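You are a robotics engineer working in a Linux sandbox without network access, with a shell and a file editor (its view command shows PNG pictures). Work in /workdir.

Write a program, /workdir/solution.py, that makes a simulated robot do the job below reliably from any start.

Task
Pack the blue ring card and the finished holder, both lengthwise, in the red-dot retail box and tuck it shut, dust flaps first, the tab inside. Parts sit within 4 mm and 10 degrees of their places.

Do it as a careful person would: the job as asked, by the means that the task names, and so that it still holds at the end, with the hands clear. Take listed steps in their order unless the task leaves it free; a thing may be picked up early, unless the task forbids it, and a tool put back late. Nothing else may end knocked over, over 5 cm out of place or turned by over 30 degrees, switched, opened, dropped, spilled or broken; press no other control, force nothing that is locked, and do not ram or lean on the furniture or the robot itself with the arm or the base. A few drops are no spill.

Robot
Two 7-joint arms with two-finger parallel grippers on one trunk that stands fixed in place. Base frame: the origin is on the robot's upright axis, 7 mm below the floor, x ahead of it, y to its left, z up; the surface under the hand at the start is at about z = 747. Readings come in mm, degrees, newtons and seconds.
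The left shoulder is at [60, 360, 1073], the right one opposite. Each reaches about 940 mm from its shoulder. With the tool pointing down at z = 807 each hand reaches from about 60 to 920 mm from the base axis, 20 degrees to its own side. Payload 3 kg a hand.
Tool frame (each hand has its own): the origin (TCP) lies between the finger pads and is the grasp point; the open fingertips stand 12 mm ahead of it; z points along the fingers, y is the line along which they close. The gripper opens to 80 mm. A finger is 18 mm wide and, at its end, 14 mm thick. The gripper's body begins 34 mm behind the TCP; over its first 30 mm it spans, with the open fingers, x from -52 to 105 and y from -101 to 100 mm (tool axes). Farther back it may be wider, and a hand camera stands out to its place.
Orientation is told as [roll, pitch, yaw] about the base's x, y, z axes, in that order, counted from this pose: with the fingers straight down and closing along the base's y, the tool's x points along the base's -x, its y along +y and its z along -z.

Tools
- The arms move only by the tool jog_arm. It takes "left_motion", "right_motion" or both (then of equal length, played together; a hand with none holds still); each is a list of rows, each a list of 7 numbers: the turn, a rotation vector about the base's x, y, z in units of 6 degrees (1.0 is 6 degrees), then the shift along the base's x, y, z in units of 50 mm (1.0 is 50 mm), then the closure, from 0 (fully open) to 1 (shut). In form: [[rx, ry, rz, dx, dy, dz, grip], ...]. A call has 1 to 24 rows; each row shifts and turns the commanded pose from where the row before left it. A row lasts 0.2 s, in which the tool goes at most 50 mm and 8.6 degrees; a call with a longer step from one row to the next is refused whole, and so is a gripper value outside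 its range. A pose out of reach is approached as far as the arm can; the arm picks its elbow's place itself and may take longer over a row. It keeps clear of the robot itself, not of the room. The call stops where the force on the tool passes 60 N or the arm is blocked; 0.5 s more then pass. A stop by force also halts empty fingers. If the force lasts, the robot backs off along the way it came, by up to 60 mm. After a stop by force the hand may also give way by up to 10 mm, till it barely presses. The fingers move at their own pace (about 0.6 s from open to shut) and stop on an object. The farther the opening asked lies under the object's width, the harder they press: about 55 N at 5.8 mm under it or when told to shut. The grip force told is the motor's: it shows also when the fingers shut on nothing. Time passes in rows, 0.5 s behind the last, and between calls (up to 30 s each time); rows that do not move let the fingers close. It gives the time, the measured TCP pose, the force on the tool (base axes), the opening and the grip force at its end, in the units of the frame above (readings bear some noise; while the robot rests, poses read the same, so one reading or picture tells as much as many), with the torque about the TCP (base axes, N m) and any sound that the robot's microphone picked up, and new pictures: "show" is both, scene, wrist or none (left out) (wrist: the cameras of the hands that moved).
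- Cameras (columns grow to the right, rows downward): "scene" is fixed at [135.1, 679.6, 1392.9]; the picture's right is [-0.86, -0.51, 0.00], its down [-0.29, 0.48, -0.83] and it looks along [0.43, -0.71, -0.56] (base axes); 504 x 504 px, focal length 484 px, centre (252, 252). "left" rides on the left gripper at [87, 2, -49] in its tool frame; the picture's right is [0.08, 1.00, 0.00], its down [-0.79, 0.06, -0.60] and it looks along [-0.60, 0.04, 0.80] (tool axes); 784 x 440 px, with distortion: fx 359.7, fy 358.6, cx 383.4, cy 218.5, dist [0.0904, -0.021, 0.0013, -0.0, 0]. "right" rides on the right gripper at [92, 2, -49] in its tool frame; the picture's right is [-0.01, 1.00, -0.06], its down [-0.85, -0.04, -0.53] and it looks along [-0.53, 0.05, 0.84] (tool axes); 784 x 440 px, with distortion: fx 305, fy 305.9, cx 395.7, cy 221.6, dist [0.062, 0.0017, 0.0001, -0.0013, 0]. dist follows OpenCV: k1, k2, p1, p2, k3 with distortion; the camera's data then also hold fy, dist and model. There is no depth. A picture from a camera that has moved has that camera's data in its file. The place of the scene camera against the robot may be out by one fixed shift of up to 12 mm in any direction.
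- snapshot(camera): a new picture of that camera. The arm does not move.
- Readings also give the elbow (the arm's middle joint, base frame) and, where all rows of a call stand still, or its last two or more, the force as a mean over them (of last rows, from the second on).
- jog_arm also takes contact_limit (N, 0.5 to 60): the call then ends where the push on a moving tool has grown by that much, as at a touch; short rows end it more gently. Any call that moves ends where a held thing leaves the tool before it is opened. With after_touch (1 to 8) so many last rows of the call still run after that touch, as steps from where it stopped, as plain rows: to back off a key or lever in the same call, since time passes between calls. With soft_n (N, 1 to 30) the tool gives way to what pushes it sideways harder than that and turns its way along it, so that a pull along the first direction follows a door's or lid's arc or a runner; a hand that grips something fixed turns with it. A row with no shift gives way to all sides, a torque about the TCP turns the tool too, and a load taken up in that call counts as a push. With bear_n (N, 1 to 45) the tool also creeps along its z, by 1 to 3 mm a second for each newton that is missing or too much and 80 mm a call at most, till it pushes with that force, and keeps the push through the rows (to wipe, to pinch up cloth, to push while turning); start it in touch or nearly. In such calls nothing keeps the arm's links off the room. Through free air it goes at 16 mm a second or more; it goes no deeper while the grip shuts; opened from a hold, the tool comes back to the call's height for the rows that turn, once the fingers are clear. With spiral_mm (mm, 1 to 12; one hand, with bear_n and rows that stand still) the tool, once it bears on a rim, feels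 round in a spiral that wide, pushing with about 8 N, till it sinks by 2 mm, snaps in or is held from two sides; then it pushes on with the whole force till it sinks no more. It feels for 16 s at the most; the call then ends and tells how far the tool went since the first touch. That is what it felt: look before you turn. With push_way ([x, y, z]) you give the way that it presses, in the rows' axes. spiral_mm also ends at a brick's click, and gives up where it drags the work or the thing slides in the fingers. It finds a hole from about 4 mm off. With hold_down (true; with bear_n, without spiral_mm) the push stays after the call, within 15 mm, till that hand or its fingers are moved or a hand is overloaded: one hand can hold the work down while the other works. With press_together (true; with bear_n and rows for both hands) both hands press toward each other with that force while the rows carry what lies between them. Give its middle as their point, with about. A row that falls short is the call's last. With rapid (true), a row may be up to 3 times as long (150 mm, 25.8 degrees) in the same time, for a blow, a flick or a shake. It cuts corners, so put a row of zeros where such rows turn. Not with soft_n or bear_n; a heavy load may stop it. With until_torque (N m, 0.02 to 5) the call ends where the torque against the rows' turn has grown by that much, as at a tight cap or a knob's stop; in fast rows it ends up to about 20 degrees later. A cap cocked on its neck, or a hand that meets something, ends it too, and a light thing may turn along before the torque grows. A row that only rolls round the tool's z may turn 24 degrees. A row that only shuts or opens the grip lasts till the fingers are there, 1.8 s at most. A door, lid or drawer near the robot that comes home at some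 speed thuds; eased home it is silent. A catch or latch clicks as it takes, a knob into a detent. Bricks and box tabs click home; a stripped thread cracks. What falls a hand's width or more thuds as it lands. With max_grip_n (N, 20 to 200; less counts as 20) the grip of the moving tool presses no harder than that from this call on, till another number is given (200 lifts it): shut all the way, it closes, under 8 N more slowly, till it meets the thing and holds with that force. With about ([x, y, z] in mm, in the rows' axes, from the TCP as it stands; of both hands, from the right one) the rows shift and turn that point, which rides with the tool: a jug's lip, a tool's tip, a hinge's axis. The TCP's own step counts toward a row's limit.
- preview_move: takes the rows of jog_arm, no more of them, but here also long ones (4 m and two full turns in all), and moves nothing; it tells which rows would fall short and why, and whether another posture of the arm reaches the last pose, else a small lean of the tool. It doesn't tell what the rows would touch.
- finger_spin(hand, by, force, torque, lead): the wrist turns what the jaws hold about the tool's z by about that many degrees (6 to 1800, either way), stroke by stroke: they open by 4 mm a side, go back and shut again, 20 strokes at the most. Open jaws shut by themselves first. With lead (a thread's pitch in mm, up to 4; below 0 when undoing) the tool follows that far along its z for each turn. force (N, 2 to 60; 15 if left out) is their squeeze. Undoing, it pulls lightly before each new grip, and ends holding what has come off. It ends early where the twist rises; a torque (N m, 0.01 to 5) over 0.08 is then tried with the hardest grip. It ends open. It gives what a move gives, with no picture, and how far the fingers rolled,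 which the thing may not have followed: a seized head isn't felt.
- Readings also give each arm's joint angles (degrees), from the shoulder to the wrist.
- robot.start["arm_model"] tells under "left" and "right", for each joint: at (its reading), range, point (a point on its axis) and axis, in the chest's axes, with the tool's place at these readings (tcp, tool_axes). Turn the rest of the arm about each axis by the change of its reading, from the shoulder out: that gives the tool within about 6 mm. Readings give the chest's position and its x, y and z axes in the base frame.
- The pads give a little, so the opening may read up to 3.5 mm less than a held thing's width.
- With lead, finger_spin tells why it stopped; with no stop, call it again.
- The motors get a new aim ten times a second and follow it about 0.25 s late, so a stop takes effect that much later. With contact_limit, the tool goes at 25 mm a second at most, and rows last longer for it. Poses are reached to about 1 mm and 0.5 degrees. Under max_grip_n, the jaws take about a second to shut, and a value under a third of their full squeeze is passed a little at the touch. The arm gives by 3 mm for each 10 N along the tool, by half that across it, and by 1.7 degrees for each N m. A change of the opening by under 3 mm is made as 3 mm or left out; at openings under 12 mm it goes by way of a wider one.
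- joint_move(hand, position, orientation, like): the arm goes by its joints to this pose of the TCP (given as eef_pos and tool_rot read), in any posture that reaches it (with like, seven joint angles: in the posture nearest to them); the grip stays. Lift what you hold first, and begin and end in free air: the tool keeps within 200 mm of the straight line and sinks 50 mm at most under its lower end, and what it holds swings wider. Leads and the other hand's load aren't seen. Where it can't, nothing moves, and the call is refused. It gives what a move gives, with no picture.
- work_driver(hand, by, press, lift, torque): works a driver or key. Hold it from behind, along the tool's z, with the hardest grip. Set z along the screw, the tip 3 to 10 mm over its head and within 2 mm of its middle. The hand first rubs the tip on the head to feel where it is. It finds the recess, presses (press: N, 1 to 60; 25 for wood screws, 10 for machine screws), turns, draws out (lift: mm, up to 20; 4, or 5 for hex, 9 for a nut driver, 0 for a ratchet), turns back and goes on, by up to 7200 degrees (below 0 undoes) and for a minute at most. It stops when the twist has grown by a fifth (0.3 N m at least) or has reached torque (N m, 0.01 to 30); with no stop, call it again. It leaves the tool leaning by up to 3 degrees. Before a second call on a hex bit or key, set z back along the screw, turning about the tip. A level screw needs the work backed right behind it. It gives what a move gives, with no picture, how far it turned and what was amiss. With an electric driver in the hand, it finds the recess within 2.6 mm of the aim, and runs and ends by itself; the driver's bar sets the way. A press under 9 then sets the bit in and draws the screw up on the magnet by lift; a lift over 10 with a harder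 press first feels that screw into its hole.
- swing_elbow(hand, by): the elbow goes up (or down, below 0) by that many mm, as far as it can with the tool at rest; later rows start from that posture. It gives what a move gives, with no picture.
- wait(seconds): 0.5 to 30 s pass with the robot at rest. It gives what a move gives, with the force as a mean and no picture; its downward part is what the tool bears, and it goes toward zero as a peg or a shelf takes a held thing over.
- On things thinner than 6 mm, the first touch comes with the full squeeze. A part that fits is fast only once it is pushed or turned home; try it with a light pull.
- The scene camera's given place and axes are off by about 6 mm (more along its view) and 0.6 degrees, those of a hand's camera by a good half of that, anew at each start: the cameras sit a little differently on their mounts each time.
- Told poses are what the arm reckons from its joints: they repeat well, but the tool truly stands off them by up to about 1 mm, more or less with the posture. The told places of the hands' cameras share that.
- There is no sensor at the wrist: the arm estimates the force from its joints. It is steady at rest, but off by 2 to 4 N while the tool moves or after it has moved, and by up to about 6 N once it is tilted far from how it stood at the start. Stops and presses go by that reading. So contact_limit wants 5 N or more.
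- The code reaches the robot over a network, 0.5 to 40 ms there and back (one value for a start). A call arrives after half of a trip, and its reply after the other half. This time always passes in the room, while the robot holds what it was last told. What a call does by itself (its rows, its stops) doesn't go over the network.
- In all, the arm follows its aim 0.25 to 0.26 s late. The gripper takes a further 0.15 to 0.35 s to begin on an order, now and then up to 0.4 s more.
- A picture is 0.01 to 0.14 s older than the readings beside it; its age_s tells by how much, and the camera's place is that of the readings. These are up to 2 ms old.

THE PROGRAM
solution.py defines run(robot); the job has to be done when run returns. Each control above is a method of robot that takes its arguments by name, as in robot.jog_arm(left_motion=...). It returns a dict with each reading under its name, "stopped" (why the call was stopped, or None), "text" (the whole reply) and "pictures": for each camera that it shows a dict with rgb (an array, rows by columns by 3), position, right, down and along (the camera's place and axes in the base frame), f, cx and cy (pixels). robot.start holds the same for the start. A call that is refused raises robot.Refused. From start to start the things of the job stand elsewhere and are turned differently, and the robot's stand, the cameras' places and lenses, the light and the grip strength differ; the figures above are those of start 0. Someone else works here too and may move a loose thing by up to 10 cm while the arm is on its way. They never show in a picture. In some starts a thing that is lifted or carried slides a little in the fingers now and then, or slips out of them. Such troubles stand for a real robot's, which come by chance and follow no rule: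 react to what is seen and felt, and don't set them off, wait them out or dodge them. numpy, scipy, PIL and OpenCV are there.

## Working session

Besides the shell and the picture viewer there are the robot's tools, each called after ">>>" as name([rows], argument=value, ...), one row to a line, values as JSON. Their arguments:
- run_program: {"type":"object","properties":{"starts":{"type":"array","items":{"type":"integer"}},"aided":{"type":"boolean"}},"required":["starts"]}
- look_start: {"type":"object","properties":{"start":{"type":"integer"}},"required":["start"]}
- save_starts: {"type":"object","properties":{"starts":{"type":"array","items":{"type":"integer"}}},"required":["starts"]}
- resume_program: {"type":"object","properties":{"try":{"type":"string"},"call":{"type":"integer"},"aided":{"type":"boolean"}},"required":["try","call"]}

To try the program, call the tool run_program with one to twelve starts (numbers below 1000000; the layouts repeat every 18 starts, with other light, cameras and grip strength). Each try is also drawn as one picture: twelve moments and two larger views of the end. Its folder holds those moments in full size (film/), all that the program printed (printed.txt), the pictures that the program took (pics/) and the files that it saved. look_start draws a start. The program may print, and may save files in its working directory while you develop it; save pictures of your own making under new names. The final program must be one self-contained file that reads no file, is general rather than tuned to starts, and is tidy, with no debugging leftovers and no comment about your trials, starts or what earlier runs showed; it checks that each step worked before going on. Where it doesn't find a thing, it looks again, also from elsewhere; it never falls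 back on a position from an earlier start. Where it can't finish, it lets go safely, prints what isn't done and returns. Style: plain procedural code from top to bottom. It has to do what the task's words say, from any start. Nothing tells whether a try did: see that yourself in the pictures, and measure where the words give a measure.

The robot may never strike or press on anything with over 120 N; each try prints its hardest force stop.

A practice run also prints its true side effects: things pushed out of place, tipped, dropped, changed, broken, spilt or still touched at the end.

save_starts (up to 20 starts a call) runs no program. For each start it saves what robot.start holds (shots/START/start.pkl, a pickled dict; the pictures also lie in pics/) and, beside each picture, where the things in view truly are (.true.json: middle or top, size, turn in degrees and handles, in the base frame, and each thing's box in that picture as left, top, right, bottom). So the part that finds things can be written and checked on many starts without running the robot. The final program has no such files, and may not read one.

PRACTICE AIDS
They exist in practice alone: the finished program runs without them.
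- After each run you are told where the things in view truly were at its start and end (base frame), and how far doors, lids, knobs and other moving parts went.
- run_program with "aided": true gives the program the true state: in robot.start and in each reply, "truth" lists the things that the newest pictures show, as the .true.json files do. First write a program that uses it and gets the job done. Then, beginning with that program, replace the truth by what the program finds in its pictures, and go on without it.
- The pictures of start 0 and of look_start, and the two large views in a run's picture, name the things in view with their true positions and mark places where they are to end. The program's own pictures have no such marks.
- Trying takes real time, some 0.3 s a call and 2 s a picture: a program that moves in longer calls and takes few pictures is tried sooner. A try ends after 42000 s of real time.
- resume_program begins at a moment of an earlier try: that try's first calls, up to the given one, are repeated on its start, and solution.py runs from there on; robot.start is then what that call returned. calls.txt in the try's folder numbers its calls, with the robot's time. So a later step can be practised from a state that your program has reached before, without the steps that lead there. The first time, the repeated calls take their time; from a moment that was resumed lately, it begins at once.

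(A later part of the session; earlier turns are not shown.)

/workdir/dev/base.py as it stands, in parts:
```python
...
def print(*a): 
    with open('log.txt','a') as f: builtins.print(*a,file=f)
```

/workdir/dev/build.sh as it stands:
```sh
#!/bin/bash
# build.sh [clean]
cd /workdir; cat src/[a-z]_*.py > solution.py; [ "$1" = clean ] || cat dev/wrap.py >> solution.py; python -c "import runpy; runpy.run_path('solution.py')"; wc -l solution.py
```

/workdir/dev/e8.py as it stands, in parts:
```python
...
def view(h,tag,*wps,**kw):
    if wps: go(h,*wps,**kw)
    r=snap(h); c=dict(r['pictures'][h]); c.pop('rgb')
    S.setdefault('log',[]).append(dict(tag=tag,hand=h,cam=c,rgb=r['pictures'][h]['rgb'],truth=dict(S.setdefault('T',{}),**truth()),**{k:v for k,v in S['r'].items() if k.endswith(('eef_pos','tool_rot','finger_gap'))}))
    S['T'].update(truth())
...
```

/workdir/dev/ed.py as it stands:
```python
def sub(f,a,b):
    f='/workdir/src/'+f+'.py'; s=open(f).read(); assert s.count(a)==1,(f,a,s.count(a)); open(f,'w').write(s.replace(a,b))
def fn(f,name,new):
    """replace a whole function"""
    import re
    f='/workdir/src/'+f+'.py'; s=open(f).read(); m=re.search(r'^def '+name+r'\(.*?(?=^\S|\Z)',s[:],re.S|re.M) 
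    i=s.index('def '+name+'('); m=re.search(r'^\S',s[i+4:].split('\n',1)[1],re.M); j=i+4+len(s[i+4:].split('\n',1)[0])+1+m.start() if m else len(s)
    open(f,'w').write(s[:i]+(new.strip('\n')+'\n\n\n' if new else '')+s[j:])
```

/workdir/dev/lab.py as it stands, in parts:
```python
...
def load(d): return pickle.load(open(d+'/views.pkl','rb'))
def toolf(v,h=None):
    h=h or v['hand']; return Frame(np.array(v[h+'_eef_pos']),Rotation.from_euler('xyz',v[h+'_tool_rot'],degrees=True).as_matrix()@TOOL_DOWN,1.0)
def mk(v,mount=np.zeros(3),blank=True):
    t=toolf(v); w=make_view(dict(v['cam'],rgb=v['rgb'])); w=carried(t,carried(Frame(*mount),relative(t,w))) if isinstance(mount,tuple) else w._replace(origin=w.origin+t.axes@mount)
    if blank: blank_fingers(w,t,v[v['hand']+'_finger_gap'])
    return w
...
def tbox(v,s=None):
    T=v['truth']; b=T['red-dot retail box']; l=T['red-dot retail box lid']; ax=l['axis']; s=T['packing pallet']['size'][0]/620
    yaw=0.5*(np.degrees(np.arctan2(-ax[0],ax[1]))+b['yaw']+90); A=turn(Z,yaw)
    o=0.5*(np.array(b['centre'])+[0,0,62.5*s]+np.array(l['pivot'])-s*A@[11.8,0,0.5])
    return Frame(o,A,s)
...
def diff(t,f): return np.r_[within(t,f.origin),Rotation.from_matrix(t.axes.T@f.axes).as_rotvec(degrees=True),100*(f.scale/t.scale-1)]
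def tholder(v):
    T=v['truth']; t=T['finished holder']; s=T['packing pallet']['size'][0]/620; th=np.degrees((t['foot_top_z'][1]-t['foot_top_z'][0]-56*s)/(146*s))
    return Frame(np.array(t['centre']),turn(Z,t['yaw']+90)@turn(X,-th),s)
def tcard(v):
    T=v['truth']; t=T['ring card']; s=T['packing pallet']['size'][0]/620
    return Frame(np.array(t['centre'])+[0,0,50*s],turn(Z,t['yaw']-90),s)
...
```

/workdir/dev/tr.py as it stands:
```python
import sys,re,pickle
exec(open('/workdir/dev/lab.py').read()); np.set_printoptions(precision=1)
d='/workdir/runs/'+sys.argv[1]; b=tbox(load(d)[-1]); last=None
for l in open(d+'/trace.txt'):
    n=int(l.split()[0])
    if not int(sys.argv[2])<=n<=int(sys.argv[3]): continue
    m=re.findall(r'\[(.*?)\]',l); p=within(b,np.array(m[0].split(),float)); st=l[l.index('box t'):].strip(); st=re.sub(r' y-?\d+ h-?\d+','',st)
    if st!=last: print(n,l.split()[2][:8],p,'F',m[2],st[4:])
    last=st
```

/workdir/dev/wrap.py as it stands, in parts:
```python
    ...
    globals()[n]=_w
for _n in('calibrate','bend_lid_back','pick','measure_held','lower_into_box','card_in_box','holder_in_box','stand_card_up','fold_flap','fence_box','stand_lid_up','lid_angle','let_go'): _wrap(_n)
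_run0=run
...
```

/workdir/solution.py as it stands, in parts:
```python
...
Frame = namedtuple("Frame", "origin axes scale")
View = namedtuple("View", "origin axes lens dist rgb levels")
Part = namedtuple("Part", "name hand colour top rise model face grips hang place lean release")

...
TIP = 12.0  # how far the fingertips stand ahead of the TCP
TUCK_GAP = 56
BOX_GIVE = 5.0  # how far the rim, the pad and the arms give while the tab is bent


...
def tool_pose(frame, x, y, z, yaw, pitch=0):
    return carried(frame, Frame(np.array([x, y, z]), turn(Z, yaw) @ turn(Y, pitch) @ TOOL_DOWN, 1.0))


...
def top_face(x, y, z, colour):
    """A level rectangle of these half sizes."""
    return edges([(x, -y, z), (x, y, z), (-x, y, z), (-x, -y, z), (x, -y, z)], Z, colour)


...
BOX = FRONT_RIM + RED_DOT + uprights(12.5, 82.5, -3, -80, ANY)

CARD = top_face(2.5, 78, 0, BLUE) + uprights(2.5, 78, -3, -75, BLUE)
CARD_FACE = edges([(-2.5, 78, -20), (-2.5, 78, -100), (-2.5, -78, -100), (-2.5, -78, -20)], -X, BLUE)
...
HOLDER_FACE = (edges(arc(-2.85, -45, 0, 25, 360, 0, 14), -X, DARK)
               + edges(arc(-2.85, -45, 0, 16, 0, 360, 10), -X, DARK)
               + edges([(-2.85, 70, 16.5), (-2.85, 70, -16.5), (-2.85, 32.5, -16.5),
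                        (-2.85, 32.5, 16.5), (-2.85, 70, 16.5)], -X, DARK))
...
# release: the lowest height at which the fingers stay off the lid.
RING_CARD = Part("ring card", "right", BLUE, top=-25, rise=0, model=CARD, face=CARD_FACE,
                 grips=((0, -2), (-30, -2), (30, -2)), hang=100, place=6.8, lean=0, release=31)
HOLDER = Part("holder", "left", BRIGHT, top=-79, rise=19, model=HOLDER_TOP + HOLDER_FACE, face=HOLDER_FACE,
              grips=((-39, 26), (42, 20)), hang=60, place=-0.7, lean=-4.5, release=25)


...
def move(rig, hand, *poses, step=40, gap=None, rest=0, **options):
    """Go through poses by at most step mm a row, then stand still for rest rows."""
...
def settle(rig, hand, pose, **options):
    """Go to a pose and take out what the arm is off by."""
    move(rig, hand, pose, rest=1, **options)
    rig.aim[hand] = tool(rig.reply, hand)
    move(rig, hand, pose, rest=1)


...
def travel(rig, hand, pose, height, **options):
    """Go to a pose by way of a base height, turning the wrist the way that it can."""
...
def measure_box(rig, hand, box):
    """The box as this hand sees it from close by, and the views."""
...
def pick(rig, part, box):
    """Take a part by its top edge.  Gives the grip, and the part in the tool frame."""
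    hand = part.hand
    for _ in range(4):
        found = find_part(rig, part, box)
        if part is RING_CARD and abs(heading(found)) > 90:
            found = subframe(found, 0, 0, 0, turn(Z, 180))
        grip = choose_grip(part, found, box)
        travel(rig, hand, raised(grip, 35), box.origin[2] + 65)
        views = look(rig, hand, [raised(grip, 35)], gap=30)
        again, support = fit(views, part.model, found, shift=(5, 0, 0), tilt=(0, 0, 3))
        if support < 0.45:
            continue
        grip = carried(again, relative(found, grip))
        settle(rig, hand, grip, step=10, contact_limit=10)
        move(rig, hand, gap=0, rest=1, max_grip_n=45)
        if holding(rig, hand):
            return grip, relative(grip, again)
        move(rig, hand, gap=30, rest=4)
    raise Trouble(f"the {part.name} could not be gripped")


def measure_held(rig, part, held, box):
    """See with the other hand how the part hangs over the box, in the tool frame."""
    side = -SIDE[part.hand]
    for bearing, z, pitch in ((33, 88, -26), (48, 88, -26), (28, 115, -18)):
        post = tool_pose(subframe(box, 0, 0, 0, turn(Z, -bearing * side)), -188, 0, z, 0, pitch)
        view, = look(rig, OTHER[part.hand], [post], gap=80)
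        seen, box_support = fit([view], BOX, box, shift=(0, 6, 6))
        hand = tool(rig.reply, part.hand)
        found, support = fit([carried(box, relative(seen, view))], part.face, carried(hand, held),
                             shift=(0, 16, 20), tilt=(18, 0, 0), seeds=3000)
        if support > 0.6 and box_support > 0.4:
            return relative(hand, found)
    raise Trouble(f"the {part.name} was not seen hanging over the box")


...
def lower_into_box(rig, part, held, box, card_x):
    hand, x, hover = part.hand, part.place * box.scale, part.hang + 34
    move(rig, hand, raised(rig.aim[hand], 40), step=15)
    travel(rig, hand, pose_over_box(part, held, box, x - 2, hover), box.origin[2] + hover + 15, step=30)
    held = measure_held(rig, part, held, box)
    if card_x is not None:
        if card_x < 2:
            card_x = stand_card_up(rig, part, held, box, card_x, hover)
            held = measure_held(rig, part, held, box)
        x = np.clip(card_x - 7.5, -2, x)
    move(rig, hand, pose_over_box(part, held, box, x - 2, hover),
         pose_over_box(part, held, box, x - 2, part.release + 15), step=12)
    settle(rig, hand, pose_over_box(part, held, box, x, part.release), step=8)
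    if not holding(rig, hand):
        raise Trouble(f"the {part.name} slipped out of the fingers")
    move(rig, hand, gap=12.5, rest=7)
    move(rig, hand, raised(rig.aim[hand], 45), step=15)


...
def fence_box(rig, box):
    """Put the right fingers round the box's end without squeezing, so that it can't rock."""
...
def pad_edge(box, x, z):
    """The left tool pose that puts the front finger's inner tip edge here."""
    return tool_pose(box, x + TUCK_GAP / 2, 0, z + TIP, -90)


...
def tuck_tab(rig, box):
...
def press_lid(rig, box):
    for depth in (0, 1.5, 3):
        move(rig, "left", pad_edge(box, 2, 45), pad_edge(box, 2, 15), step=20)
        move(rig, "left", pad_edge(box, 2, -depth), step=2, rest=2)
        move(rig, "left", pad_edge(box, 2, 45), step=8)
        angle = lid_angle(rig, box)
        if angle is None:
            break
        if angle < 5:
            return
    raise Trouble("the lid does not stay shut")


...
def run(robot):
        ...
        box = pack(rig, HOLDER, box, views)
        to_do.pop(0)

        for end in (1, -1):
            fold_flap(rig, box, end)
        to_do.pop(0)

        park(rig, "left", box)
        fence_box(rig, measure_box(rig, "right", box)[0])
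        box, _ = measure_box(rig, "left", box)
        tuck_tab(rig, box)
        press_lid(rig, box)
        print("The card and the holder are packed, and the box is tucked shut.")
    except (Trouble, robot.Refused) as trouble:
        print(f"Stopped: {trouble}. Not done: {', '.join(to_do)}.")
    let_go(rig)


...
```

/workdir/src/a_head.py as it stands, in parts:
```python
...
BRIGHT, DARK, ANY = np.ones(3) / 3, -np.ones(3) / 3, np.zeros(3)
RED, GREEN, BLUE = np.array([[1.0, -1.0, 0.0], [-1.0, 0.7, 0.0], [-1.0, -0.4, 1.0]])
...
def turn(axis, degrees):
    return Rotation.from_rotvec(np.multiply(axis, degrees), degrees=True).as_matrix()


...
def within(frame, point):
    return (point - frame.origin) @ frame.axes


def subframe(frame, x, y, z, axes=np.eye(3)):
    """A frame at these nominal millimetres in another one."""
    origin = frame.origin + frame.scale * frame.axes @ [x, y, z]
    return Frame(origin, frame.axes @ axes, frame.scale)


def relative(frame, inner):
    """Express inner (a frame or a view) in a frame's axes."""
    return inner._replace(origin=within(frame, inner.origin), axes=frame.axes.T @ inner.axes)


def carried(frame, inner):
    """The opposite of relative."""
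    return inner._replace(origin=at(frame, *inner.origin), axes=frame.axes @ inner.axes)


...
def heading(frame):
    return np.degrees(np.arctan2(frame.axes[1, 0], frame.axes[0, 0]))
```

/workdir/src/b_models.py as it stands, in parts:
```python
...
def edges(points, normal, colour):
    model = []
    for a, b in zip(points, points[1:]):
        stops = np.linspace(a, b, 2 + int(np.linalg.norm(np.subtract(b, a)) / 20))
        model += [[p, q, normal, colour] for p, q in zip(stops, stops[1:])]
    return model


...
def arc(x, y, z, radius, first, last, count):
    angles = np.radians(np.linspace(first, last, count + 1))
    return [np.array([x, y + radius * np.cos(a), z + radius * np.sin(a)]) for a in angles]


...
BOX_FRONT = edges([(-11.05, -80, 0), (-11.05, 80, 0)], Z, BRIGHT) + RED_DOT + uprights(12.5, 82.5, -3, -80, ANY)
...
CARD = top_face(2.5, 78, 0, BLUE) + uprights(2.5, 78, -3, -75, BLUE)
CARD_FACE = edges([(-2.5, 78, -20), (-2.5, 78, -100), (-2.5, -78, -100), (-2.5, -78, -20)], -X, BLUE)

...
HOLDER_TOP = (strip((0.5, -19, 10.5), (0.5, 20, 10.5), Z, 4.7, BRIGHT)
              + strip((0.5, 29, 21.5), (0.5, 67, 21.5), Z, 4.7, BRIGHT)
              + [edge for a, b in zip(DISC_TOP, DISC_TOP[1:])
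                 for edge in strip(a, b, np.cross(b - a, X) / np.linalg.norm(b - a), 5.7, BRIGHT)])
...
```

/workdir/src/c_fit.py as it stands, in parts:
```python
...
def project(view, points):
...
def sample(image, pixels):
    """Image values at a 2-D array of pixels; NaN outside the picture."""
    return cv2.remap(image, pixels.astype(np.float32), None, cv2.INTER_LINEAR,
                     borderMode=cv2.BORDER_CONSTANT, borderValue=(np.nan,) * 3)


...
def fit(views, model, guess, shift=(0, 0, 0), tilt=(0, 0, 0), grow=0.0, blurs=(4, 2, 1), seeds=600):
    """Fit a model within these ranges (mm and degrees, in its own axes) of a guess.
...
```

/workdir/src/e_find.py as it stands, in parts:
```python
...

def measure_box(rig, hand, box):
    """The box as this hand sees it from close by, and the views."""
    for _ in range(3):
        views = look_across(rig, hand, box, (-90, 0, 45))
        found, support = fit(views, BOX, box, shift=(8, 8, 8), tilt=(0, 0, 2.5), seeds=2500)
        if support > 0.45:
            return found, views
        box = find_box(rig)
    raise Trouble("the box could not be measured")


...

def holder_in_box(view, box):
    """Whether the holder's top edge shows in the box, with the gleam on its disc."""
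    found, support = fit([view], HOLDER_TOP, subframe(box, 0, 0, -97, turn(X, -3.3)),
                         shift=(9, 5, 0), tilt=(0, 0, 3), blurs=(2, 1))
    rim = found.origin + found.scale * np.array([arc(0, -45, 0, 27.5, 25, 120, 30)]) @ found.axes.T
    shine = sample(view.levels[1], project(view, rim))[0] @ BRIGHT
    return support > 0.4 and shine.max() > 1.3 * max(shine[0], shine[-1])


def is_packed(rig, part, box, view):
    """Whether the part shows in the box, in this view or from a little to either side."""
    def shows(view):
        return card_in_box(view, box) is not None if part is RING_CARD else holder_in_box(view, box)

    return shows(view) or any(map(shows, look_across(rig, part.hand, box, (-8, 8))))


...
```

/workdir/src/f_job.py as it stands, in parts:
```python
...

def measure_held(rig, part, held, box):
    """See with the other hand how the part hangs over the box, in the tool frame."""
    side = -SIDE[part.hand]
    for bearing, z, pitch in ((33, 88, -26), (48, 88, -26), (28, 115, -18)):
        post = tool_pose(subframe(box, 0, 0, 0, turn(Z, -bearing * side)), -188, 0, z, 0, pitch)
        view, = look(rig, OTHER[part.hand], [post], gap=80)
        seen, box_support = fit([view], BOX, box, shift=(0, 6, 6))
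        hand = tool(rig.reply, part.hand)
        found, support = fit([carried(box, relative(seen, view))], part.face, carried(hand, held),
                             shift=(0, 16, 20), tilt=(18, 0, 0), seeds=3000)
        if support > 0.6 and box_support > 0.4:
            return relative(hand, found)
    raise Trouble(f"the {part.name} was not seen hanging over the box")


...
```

View /tmp/m.png

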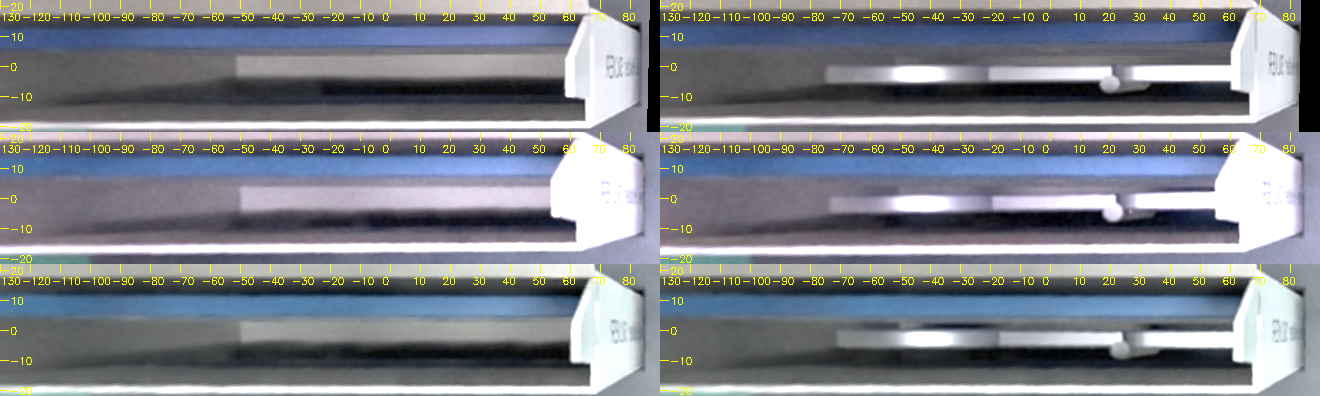

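```bash
cd /workdir && python - <<'E'
exec(open('/workdir/dev/ed.py').read())
fn('e_find','holder_in_box','''
def holder_in_box(view, box):
    """Whether the holder's top edge shows in the box, with the gleam on its disc."""
    found, support = fit([view], HOLDER_TOP, subframe(box, 0, 0, -97, turn(X, -3.3)),
                         shift=(9, 0, 0), tilt=(0, 0, 3), blurs=(2, 1))
    rims = np.array([arc(x, -45, 0, 27.5, 30, 120, 30) for x in range(-5, 6)])
    shine = (sample(view.levels[1], project(view, found.origin + found.scale * rims @ found.axes.T)) @ BRIGHT).max(0)
    return support > 0.4 and shine.max() > 1.3 * max(shine[:8].min(), shine[-1])
''')
sub('b_models','''CARD_FACE = edges([(-2.5, 78, -20), (-2.5, 78, -100), (-2.5, -78, -100), (-2.5, -78, -20)], -X, BLUE)''',
'''CARD_FACE = (edges([(2.5, 78, -20), (2.5, 78, -100)], -X, BLUE)
             + edges([(-2.5, 78, -100), (-2.5, -78, -100), (-2.5, -78, -20)], -X, BLUE))''')
E
cat > /tmp/a.py <<'E'
exec(open('/workdir/dev/lab.py').read())
for d in sorted(glob.glob('runs/024_*')):
    L=load(d); V=[v for v in L if v['tag'] in('measure_box','is_packed') and v['hand']=='left']
    out=[]
    for v in V:
        b=tbox(v); x=within(b,toolf(v).origin)[0]
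        if abs(x)<12:
            inside=abs(within(b,tholder(v).origin)[1])<30; view=mk(v,v['mount'])
            found, support = fit([view], HOLDER_TOP, subframe(b, 0, 0, -97, turn(X, -3.3)),shift=(9, 0, 0), tilt=(0, 0, 3), blurs=(2, 1))
            rims = np.array([arc(x, -45, 0, 27.5, 30, 120, 30) for x in range(-5, 6)])
            shine = (sample(view.levels[1], project(view, found.origin + found.scale * rims @ found.axes.T)) @ BRIGHT).max(0)
            out.append(f"{'IN' if inside else 'out'}@{x:.0f}:{support:.2f},{shine.max()/max(shine[:8].min(), shine[-1]):.2f}")
    print(d[-2:],*out)
    for v in [v for v in L if v['tag']=='measure_held' and v['hand']=='left']:
        w=mk(v,v['mount']); b=tbox(v); f,q=fit([w],BOX_FRONT,b,shift=(0,6,6)); t=tcard(v)
        if abs(heading(t))>90: t=subframe(t,0,0,0,turn(Z,180))
        g,r=fit([carried(b,relative(f,w))],CARD_FACE,t,shift=(0,16,20),tilt=(18,0,0),seeds=3000); print('   card',diff(t,g)[1:4])
E
python /tmp/a.py; grep -n -E "fold_flap|fence_box" runs/024_start32/log.txt | cut -c1-150 | tail -3; python dev/tr.py 024_start32 195 400
```

```text
30 out@-2:0.75,1.18 out@-0:0.83,1.06 out@-8:0.84,1.23 out@7:0.82,1.02 out@-1:0.85,1.13 out@-9:0.84,1.25 out@7:0.87,1.03 out@-0:0.63,1.14 out@-9:0.53,1.57 out@8:0.72,1.07 out@-1:0.57,1.14
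   card [ 0.37 -0.33 -0.05]
31 out@0:0.61,1.15
   card [ 1.76 -0.   -0.67]
32 out@1:0.55,1.04 IN@-1:1.00,3.19 IN@-2:0.87,3.58
   card [ 0.24  0.36 -0.1 ]
33 out@-1:0.64,1.07 IN@0:0.99,3.37 IN@-1:0.87,3.52
   card [ 0.67  0.12 -0.46]
   card [ 0.62  0.34 -0.5 ]
35 out@1:0.58,1.11 out@0:0.71,1.14 out@-8:0.63,1.34 out@8:0.76,1.03 out@1:0.61,1.16
   card [ 0.36  0.17 -0.08]
36 out@-1:0.58,1.11 IN@-1:0.99,3.47 IN@-1:0.84,3.59
   card [-0.02 -0.09 -0.47]
54:  227 tilt_about_hinge<fold_flap FLAP 0.74 [ -0.3 -82.    0.3] [  0.  -46.7 -90.2] s-0.2 0.0s
55:227 fold_flap - box t0 | card 6.8,-2.6,-9 t0 y-180 h0 | holder -2.3,-2.8,-34 t91 y0 h8 | L42 R41 lid 138 tab 12
57:242 fence_box - box t0 | card 6.8,-2.6,-9 t0 y-180 h0 | holder -2.3,-2.8,-34 t91 y0 h8 | L42 R41 lid 138 tab 12
196 lower_in [ -4.  -38.4  39.9] F -2.6  0.4  2.8 t0 | card 6.8,-2.6,-9 t0 | holder -3.2,-1.7,72 t90 | L92 R92 lid 139 tab 11
197 lower_in [ -1.4 -38.9  25. ] F -1.4  0.5  1.4 t0 | card 6.8,-2.6,-9 t0 | holder -1.3,-2.9,57 t90 | L92 R92 lid 139 tab 11
198 lower_in [ -1.5 -38.9  25.1] F -1.3  0.5  1.4 t0 | card 6.8,-2.6,-9 t0 | holder -1.3,-2.9,58 t90 | L92 R92 lid 139 tab 11
199 lower_in [ -1.4 -38.9  25.1] F -1.4  0.4  1.8 t0 | card 6.8,-2.6,-9 t0 | holder -2.3,-3.8,-34 t91 | L92 R92 lid 139 tab 12
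215 fold_fla [-3.9 59.5 12.1] F -1.2  1.1  6.  t0 | card 6.8,-2.6,-9 t0 | holder -2.3,-3.8,-34 t91 | L-0 R91 lid 139 tab 12
216 fold_fla [-4.4 58.8 60.8] F -1.8 -1.7  1.6 t0 | card 6.8,-2.6,-9 t0 | holder -2.3,-3.8,-34 t91 | L41 R91 lid 139 tab 12
223 fold_fla [ -2.4 -65.   12.2] F -2.1  0.5  7.  t0 | card 6.8,-2.6,-9 t0 | holder -2.3,-3.8,-34 t91 | L42 R-0 lid 138 tab 12
224 fold_fla [ -3.2 -65.   60.7] F  0.1 -0.6  0.6 t0 | card 6.8,-2.6,-9 t0 | holder -2.3,-2.8,-34 t91 | L42 R41 lid 138 tab 12
253 stand_li [-8.1 -3.2 28.8] F -0.8 -1.7  2.  t0 | card 6.8,-2.6,-9 t0 | holder -2.3,-2.8,-34 t91 | L42 R42 lid 87 tab 32
265 stand_li [24.8 -2.4 28.4] F -0.6  1.3  3.1 t0 | card 6.8,-2.6,-9 t0 | holder -2.3,-2.8,-34 t91 | L42 R42 lid 99 tab 31
279 tuck_tab [26.5 -2.  23.5] F -4.5 -0.1  5.2 t1 | card 6.8,-2.6,-9 t1 | holder -3.2,-2.7,-33 t90 | L24 R24 lid 63 tab 125 thud
280 tuck_tab [22.4 -2.  12.9] F -5.5  0.   3.5 t1 | card 5.8,-2.5,-9 t1 | holder -4.2,-2.7,-33 t89 | L16 R16 lid 28 tab 117
281 tuck_tab [11.8 -1.9 15.3] F -0.9  1.5  2.1 t0 | card 5.8,-2.4,-9 t0 | holder -4.2,-2.7,-34 t91 | L17 R17 lid 29 tab 105
290 press_li [29.2 -1.8 13.4] F -0.5  1.7  6.  t0 | card -0.2,-3.0,-10 t7 | holder -4.2,-2.7,-34 t93 | L1 R1 lid -0 tab 88 thud
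291 press_li [29.  -1.4 56.6] F -1.2 -0.9  1.5 t0 | card -0.2,-3.0,-10 t7 | holder -5.2,-2.6,-34 t93 | L1 R1 lid -0 tab 88
```

```bash
cd /workdir
ls runs | tr '\n' ' '; for d in runs/02[0-4]_*; do [ -f $d/trace.txt ] && { echo "== $d"; grep "lower_into_box r" $d/trace.txt | tail -3 | head -2 | sed -E 's/\| holder[^|]*//' | cut -c1-200; }; done
```

```text
002_start0 003_start0 004_start0 005_start0 006_start0 007_start0 008_start0 008_start1 008_start3 008_start7 008_start8 009_start7 010_start0 010_start7 011_start7 012_start7 013_start0 014_start7 015_start0 016_start19 016_start20 016_start21 016_start22 016_start23 016_start24 016_start26 016_start27 017_start28 018_start28 018_start29 018_start30 019_start30 020_start30 021_start30 022_start29 022_start30 022_start31 022_start32 022_start33 022_start34 023_start31 023_start33 023_start35 023_start36 023_start37 023_start38 024_start30 024_start31 024_start32 024_start33 024_start35 024_start36 == runs/022_start29
74 94.8 lower_into_box r [588.5  31.1 909.3] [-0.1  0.3 90.5] 3.8 [-0.2  0.7 -0.7] box t0 | card 6.0,-1.0,45 t0 y-180 h1 | L92 R93 lid 138 tab 11  
75 96.9 lower_into_box r [588.5  31.1 909.3] [-0.1  0.3 90.5] 12.8 [-0.4  0.7 -0.4] box t0 | card 7.0,-1.0,-9 t1 y-180 h-0 | L92 R93 lid 138 tab 11  
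== runs/022_start30
74 95.8 lower_into_box r [490.8  11.7 898. ] [ 0.2 -0.1 91.6] 4.2 [-1.7 -1.2  1.1] box t0 | card 7.0,-1.2,45 t0 y-180 h0 | L92 R92 lid 140 tab 11  
75 98.1 lower_into_box r [490.8  11.6 898.1] [ 0.2 -0.1 91.6] 12.2 [-1.7 -1.   1.5] box t0 | card -1.0,-1.0,-10 t8 y-180 h-1 | L92 R91 lid 139 tab 11  
== runs/022_start31
== runs/022_start32
74 97.5 lower_into_box r [533.7 100.3 900.3] [ 0.2 -0.4 94.3] 4.0 [ 0.  -2.  -2.7] box t0 | card 5.8,-3.4,46 t0 y-180 h1 | L92 R92 lid 139 tab 11  
75 99.8 lower_into_box r [533.7 100.2 900.2] [ 0.2 -0.4 94.3] 12.0 [-0.1 -2.1 -2.5] box t0 | card -2.2,-2.8,-10 t8 y-180 h0 | L92 R92 lid 139 tab 11  
== runs/022_start33
74 96.2 lower_into_box r [473.3  47.  901.3] [-0.1 -0.1 88.7] 4.2 [ 1.  -0.5  1.1] box t0 | card 7.0,-1.9,45 t1 y-180 h1 | L92 R92 lid 139 tab 11  
75 98.5 lower_into_box r [473.3  47.  901.4] [-0.1 -0.1 88.7] 12.2 [ 1.  -0.6  1.2] box t0 | card 7.0,-1.9,-9 t0 y-180 h-0 | L92 R92 lid 140 tab 12  
== runs/022_start34
74 98.0 lower_into_box r [557.6  51.1 907.8] [ 0.  -0.6 91.7] 4.0 [ 0.3  2.2 -0.8] box t0 | card 6.9,-2.3,47 t0 y-180 h1 | L92 R92 lid 139 tab 11  
75 100.4 lower_into_box r [557.6  51.1 907.8] [ 0.  -0.6 91.7] 12.0 [ 0.2  2.1 -0.5] box t0 | card 7.0,-1.3,-9 t0 y-180 h0 | L92 R91 lid 138 tab 11  
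== runs/023_start31
== runs/023_start33
== runs/023_start35
== runs/023_start36
== runs/023_start37
== runs/023_start38
== runs/024_start30
143 171.9 lower_into_box r [490.6  12.2 897.6] [ 0.1  0.  92.1] 4.2 [-1.  -1.1  0.9] box t0 | card 7.0,-1.3,46 t0 y-180 h0 | L92 R92 lid 140 tab 11  
144 174.1 lower_into_box r [490.6  12.2 897.6] [ 0.1  0.  92.1] 12.2 [-1.  -1.2  0.9] box t0 | card 6.0,-1.2,-10 t0 y-180 h0 | L92 R92 lid 140 tab 11  
== runs/024_start31
143 180.0 lower_into_box r [605.1  37.  893.9] [ 0.3 -0.8 92.9] 4.1 [-0.8  0.2  0.3] box t0 | card 5.9,-2.3,45 t1 y-180 h2 | L92 R92 lid 138 tab 11  
144 182.2 lower_into_box r [605.1  37.  893.9] [ 0.3 -0.8 92.9] 12.2 [-0.9  0.   0.6] box t0 | card 5.9,-2.3,-9 t0 y-180 h1 | L92 R92 lid 138 tab 11  
== runs/024_start32
143 176.0 lower_into_box r [533.5 105.  899. ] [-0.1  0.1 95.3] 4.0 [-2.3  1.2 -0.4] box t0 | card 6.8,-2.6,46 t0 y-180 h0 | L92 R92 lid 140 tab 11  
144 178.5 lower_into_box r [533.5 105.  899. ] [-0.1  0.1 94.8] 12.0 [-3.2  0.7 -0.4] box t0 | card 6.8,-2.6,-9 t0 y-180 h0 | L92 R92 lid 139 tab 11  
== runs/024_start33
146 178.8 lower_into_box r [471.8  40.3 904. ] [ 0.2  0.1 89.1] 4.1 [ 0.3 -0.2  1.4] box t0 | card 6.1,-2.9,45 t0 y-180 h1 | L92 R92 lid 138 tab 11  
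147 180.9 lower_into_box r [471.7  40.2 904. ] [-0.3 -0.1 89.1] 12.0 [ 0.  -0.5  0.8] box t0 | card 6.0,-1.9,-9 t0 y-180 h-0 | L92 R92 lid 138 tab 11  
== runs/024_start35
143 177.8 lower_into_box r [488.5  31.8 904.7] [-0.1  0.2 96.3] 4.0 [ 1.3 -3.3 -0.3] box t0 | card 6.0,-0.6,45 t0 y-180 h-0 | L92 R92 lid 139 tab 11  
144 180.2 lower_into_box r [488.5  31.8 904.6] [-0.1  0.2 95.8] 12.0 [ 1.  -3.8  0.1] box t0 | card 6.0,-0.6,-9 t1 y-180 h1 | L92 R92 lid 138 tab 11  
== runs/024_start36
143 174.9 lower_into_box r [558.5  45.4 912.9] [ 0.   0.  90.4] 4.1 [-0.9 -0.7  0.8] box t0 | card 6.0,-1.0,47 t0 y-180 h1 | L92 R92 lid 140 tab 11  
144 177.2 lower_into_box r [558.5  45.3 912.9] [ 0.   0.  90.4] 12.9 [-0.9 -0.6  0.9] box t0 | card 6.0,-1.0,-9 t0 y-180 h1 | L92 R92 lid 140 tab 11  
```

```bash
cd /workdir && python - <<'E'
exec(open('/workdir/dev/ed.py').read())
sub('a_head','"name hand colour top rise model face grips hang place lean release"','"name hand colour top rise model crest face grips hang place lean release"')
sub('a_head','TUCK_GAP = 56\n','TUCK_GAP = 56\nBOX_LEAN = 2.6  # degrees by which the box is leant back while it is shut\n')
sub('b_models','CARD = top_face(2.5, 78, 0, BLUE) + uprights','CARD_EDGE = top_face(2.5, 78, 0, BLUE)\nCARD = CARD_EDGE + uprights')
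sub('b_models','model=CARD, face=CARD_FACE,','model=CARD, crest=CARD_EDGE, face=CARD_FACE,')
sub('b_models','''model=HOLDER_TOP + HOLDER_FACE, face=HOLDER_FACE,
              grips=((-39, 26), (42, 20)), hang=60, place=-0.7,''','''model=HOLDER_TOP + HOLDER_FACE,
              crest=HOLDER_TOP, face=HOLDER_FACE,
              grips=((-39, 26), (42, 20)), hang=60, place=0.3,''')
sub('e_find','shine.max() > 1.3 * max','shine.max() > 2 * max')
sub('f_job','again, support = fit(views, part.model, found, shift=(5, 0, 0), tilt=(0, 0, 3))','again, support = fit(views, part.crest, found, shift=(5, 0, 0), tilt=(0, 0, 3), blurs=(2, 1))')
sub('f_job','fit([view], BOX, box, shift=(0, 6, 6))','fit([view], BOX_FRONT, box, shift=(0, 6, 6))')
sub('f_job','x = np.clip(card_x - 7.5, -2, x)','x = np.clip(card_x - 6.5 * box.scale, -2, x)')
fn('f_job','fence_box','''
def leant_back(box):
    return subframe(subframe(box, 12.5, 0, -125, turn(Y, BOX_LEAN)), -12.5, 0, 125)


def steady_box(rig, box):
    """Put the right fingers loosely round the box's end and lean it back, so that nothing in it tips.

    Gives the way back.
    """
    end = -82.5 * box.scale
    path = [tool_pose(box, 0, end + y, z, 90, -60) for y, z in ((-60, 60), (-35, -5), (1, -24))]
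    travel(rig, "right", path[0], box.origin[2] + 100, gap=45)
    move(rig, "right", path[1])
    settle(rig, "right", path[2], step=10)
    move(rig, "right", gap=25 * box.scale + 1.5, rest=4)
    move(rig, "right", carried(leant_back(box), relative(box, path[2])), step=0.4)
    return path[::-1]


def release_box(rig, way_back):
    move(rig, "right", way_back[0], step=0.2)
    move(rig, "right", gap=45, rest=5)
    move(rig, "right", *way_back[1:], step=15)
''')
sub('f_job','''        fence_box(rig, measure_box(rig, "right", box)[0])
        box, _ = measure_box(rig, "left", box)
        tuck_tab(rig, box)
        press_lid(rig, box)
''','''        way_back = steady_box(rig, measure_box(rig, "right", box)[0])
        box, _ = measure_box(rig, "left", leant_back(box))
        tuck_tab(rig, box)
        press_lid(rig, box)
        release_box(rig, way_back)
''')
sub('f_job','''        move(rig, "left", pad_edge(box, 2, -depth), step=2, rest=2)
        move(rig, "left", pad_edge(box, 2, 45), step=8)''','''        move(rig, "left", pad_edge(box, 2, 11), pad_edge(box, 0, 5), pad_edge(box, -0.5, -depth), step=1, rest=2)
        move(rig, "left", pad_edge(box, -0.5, 4), step=1)
        move(rig, "left", pad_edge(box, 2, 45), step=8)''')
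s=open('/workdir/dev/wrap.py').read().replace("'fence_box'","'steady_box','press_lid','release_box'"); open('/workdir/dev/wrap.py','w').write(s)
E
dev/build.sh; cat >> solution.py <<'E'
def _vary(robot):
    global pose_over_box
    _p=pose_over_box
    def pose_over_box(part,held,box,x,height):
        p=_p(part,held,box,x,height)
        if part is RING_CARD and height<50:
            p=Frame(p.origin-8*box.axes[:,0],turn(box.axes[:,1],-5)@p.axes,1.0)
        return p
E
```

```text
929 solution.py
```

>>> run_program(starts=[30,31,32,35], aided=true)

```text
start 30: the program ran to its end; ended at 406 s after 303 calls; force stops 0; side effects: none; picture: runs/025_start30/film.png
truly, at the start (base frame, mm): ring card middle [394.0, -194.0, 792.0], turned 92.0 degrees; finished holder middle [395.0, 196.0, 768.0], turned 162.0 degrees; red-dot retail box right dust flap middle [489.0, -69.0, 875.0], turned to 92.0 degrees (shut 0.0, open 90.0); red-dot retail box tuck tab middle [499.0, 13.0, 895.0], turned to 20.0 degrees (shut 90.0, open 22.0); red-dot retail box lid middle [499.0, 13.0, 878.0], turned to 100.0 degrees (shut 0.0, open 110.0); red-dot retail box left dust flap middle [483.0, 93.0, 875.0], turned to 92.0 degrees (shut 0.0, open 90.0); red-dot retail box middle [485.0, 12.0, 805.0], turned -88.0 degrees; green-sealed box middle [559.0, 448.0, 798.0], turned -91.0 degrees; red-sealed box middle [617.0, 445.0, 798.0], turned -91.0 degrees; packing pallet middle [446.0, 11.0, 757.0], turned -88.0 degrees; blue-sealed box middle [675.0, 446.0, 798.0], turned -91.0 degrees; retail box leaflet middle [753.0, 39.0, 864.0], turned -92.0 degrees; orange-sealed box middle [733.0, 442.0, 798.0], turned -91.0 degrees; ribbed foam stand middle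 [646.0, 446.0, 748.0], turned -91.0 degrees
truly, at the end (base frame, mm): red-dot retail box right dust flap middle [488.0, -60.0, 866.0], turned to 0.9 degrees (shut 0.0, open 90.0); red-dot retail box lid middle [485.0, 12.0, 867.0], turned to -0.0 degrees (shut 0.0, open 110.0); red-dot retail box tuck tab middle [474.0, 12.0, 861.0], turned to 87.8 degrees (shut 90.0, open 22.0); red-dot retail box middle [485.0, 12.0, 805.0], turned -88.0 degrees; packing pallet middle [446.0, 11.0, 757.0], turned -88.0 degrees; retail box leaflet middle [753.0, 39.0, 864.0], turned -92.0 degrees
truly, parts that move: red-dot retail box right dust flap turns from 0 (shut) to 90 (open) degrees: 92 at the start, -0 to 92 on the way, 0.9 at the end; red-dot retail box tuck tab turns from 90 (shut) to 22 (open) degrees: 20 at the start, -0 to 118.7 on the way, 87.8 at the end; red-dot retail box lid turns from 0 (shut) to 110 (open) degrees: 100 at the start, -0 to 175 on the way, -0 at the end; red-dot retail box left dust flap turns from 0 (shut) to 90 (open) degrees: 92 at the start, -0 to 92 on the way, 0.9 at the end
The card and the holder are packed, and the box is tucked shut.

start 31: the program ran to its end; ended at 412 s after 303 calls; force stops 0; side effects: none; picture: runs/025_start31/film.png
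truly, at the start (base frame, mm): ring card middle [514.0, -159.0, 793.0], turned 93.0 degrees; finished holder middle [473.0, 236.0, 770.0], turned -172.0 degrees; red-dot retail box right dust flap middle [603.0, -38.0, 872.0], turned to 92.0 degrees (shut 0.0, open 90.0); red-dot retail box left dust flap middle [595.0, 116.0, 872.0], turned to 92.0 degrees (shut 0.0, open 90.0); red-dot retail box tuck tab middle [612.0, 39.0, 891.0], turned to 20.0 degrees (shut 90.0, open 22.0); red-dot retail box lid middle [611.0, 39.0, 874.0], turned to 100.0 degrees (shut 0.0, open 110.0); red-dot retail box middle [599.0, 39.0, 805.0], turned -87.0 degrees; green-sealed box middle [631.0, 544.0, 801.0], turned -102.0 degrees; red-sealed box middle [688.0, 530.0, 801.0], turned -102.0 degrees; packing pallet middle [561.0, 37.0, 759.0], turned -87.0 degrees; blue-sealed box middle [745.0, 520.0, 801.0], turned -102.0 degrees; orange-sealed box middle [801.0, 506.0, 801.0], turned -102.0 degrees; ribbed foam stand middle [716.0, 526.0, 751.0], turned -102.0 degrees; retail box leaflet middle [892.0, 47.0, 867.0], turned -83.0 degrees
truly, at the end (base frame, mm): red-dot retail box right dust flap middle [602.0, -30.0, 863.0], turned to 0.9 degrees (shut 0.0, open 90.0); red-dot retail box lid middle [599.0, 39.0, 864.0], turned to -0.0 degrees (shut 0.0, open 110.0); red-dot retail box middle [598.0, 39.0, 805.0], turned -87.0 degrees; packing pallet middle [561.0, 37.0, 759.0], turned -87.0 degrees; retail box leaflet middle [892.0, 47.0, 867.0], turned -83.0 degrees
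truly, parts that move: red-dot retail box right dust flap turns from 0 (shut) to 90 (open) degrees: 92 at the start, -0 to 92 on the way, 0.9 at the end; red-dot retail box left dust flap turns from 0 (shut) to 90 (open) degrees: 92 at the start, -0 to 92 on the way, 0.9 at the end; red-dot retail box tuck tab turns from 90 (shut) to 22 (open) degrees: 20 at the start, -0 to 121.8 on the way, 87.8 at the end; red-dot retail box lid turns from 0 (shut) to 110 (open) degrees: 100 at the start, -0 to 175 on the way, -0 at the end
The card and the holder are packed, and the box is tucked shut.

start 32: the program ran to its end; ended at 382 s after 287 calls; force stops 0; side effects: none; picture: runs/025_start32/film.png
truly, at the start (base frame, mm): ring card middle [446.0, -104.0, 795.0], turned 95.0 degrees; finished holder middle [418.0, 283.0, 770.0], turned 154.0 degrees; red-dot retail box right dust flap middle [534.0, 26.0, 877.0], turned to 92.0 degrees (shut 0.0, open 90.0); red-dot retail box tuck tab middle [541.0, 107.0, 897.0], turned to 20.0 degrees (shut 90.0, open 22.0); red-dot retail box lid middle [540.0, 107.0, 880.0], turned to 100.0 degrees (shut 0.0, open 110.0); red-dot retail box left dust flap middle [520.0, 187.0, 877.0], turned to 92.0 degrees (shut 0.0, open 90.0); red-dot retail box middle [527.0, 106.0, 807.0], turned -85.0 degrees; packing pallet middle [487.0, 103.0, 759.0], turned -85.0 degrees; green-sealed box middle [606.0, 619.0, 800.0], turned -95.0 degrees; red-sealed box middle [664.0, 612.0, 800.0], turned -95.0 degrees; blue-sealed box middle [722.0, 610.0, 800.0], turned -95.0 degrees; retail box leaflet middle [785.0, 213.0, 866.0], turned -75.0 degrees; ribbed foam stand middle [693.0, 612.0, 750.0], turned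 -95.0 degrees; orange-sealed box middle [779.0, 603.0, 800.0], turned -95.0 degrees
truly, at the end (base frame, mm): ring card middle [443.0, -13.0, 772.0], turned 94.0 degrees; red-dot retail box lid middle [527.0, 106.0, 869.0], turned to -0.0 degrees (shut 0.0, open 110.0); red-dot retail box middle [526.0, 106.0, 807.0], turned -85.0 degrees; packing pallet middle [487.0, 103.0, 759.0], turned -85.0 degrees; retail box leaflet middle [785.0, 213.0, 866.0], turned -75.0 degrees
truly, parts that move: red-dot retail box right dust flap turns from 0 (shut) to 90 (open) degrees: 92 at the start, -0 to 92 on the way, 0.9 at the end; red-dot retail box tuck tab turns from 90 (shut) to 22 (open) degrees: 20 at the start, -0 to 119 on the way, 87.9 at the end; red-dot retail box lid turns from 0 (shut) to 110 (open) degrees: 100 at the start, -0 to 175 on the way, -0 at the end; red-dot retail box left dust flap turns from 0 (shut) to 90 (open) degrees: 92 at the start, -0 to 92 on the way, 0.9 at the end
Trying again: stopped in row 11 (right hand): the held thing left the tool; the commanded pose is now the measured one.
The card and the holder are packed, and the box is tucked shut.

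start 35: the program ran to its end; ended at 417 s after 303 calls; force stops 0; side effects: none; picture: runs/025_start35/film.png
truly, at the start (base frame, mm): ring card middle [411.0, -168.0, 804.0], turned 96.0 degrees; finished holder middle [378.0, 210.0, 781.0], turned 46.0 degrees; red-dot retail box right dust flap middle [492.0, -44.0, 882.0], turned to 92.0 degrees (shut 0.0, open 90.0); red-dot retail box tuck tab middle [497.0, 33.0, 901.0], turned to 20.0 degrees (shut 90.0, open 22.0); red-dot retail box lid middle [496.0, 33.0, 885.0], turned to 100.0 degrees (shut 0.0, open 110.0); red-dot retail box left dust flap middle [476.0, 108.0, 882.0], turned to 92.0 degrees (shut 0.0, open 90.0); retail box leaflet middle [757.0, 21.0, 879.0], turned -84.0 degrees; red-dot retail box middle [483.0, 32.0, 816.0], turned -84.0 degrees; red-sealed box middle [545.0, 492.0, 814.0], turned -105.0 degrees; green-sealed box middle [489.0, 509.0, 814.0], turned -105.0 degrees; packing pallet middle [446.0, 28.0, 771.0], turned -84.0 degrees; blue-sealed box middle [601.0, 479.0, 814.0], turned -105.0 degrees; orange-sealed box middle [657.0, 462.0, 814.0], turned -105.0 degrees; ribbed foam stand middle [573.0, 487.0, 763.0], turned -105.0 degrees
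truly, at the end (base frame, mm): red-dot retail box right dust flap middle [491.0, -36.0, 874.0], turned to 0.8 degrees (shut 0.0, open 90.0); red-dot retail box lid middle [484.0, 32.0, 875.0], turned to -0.0 degrees (shut 0.0, open 110.0); red-dot retail box middle [483.0, 31.0, 816.0], turned -84.0 degrees; packing pallet middle [446.0, 28.0, 771.0], turned -84.0 degrees; retail box leaflet middle [757.0, 21.0, 879.0], turned -84.0 degrees
truly, parts that move: red-dot retail box right dust flap turns from 0 (shut) to 90 (open) degrees: 92 at the start, -0 to 92 on the way, 0.8 at the end; red-dot retail box tuck tab turns from 90 (shut) to 22 (open) degrees: 20 at the start, -0 to 123.8 on the way, 87.8 at the end; red-dot retail box lid turns from 0 (shut) to 110 (open) degrees: 100 at the start, -0 to 175 on the way, -0 at the end; red-dot retail box left dust flap turns from 0 (shut) to 90 (open) degrees: 92 at the start, -0 to 92 on the way, 0.8 at the end
The card and the holder are packed, and the box is tucked shut.
```

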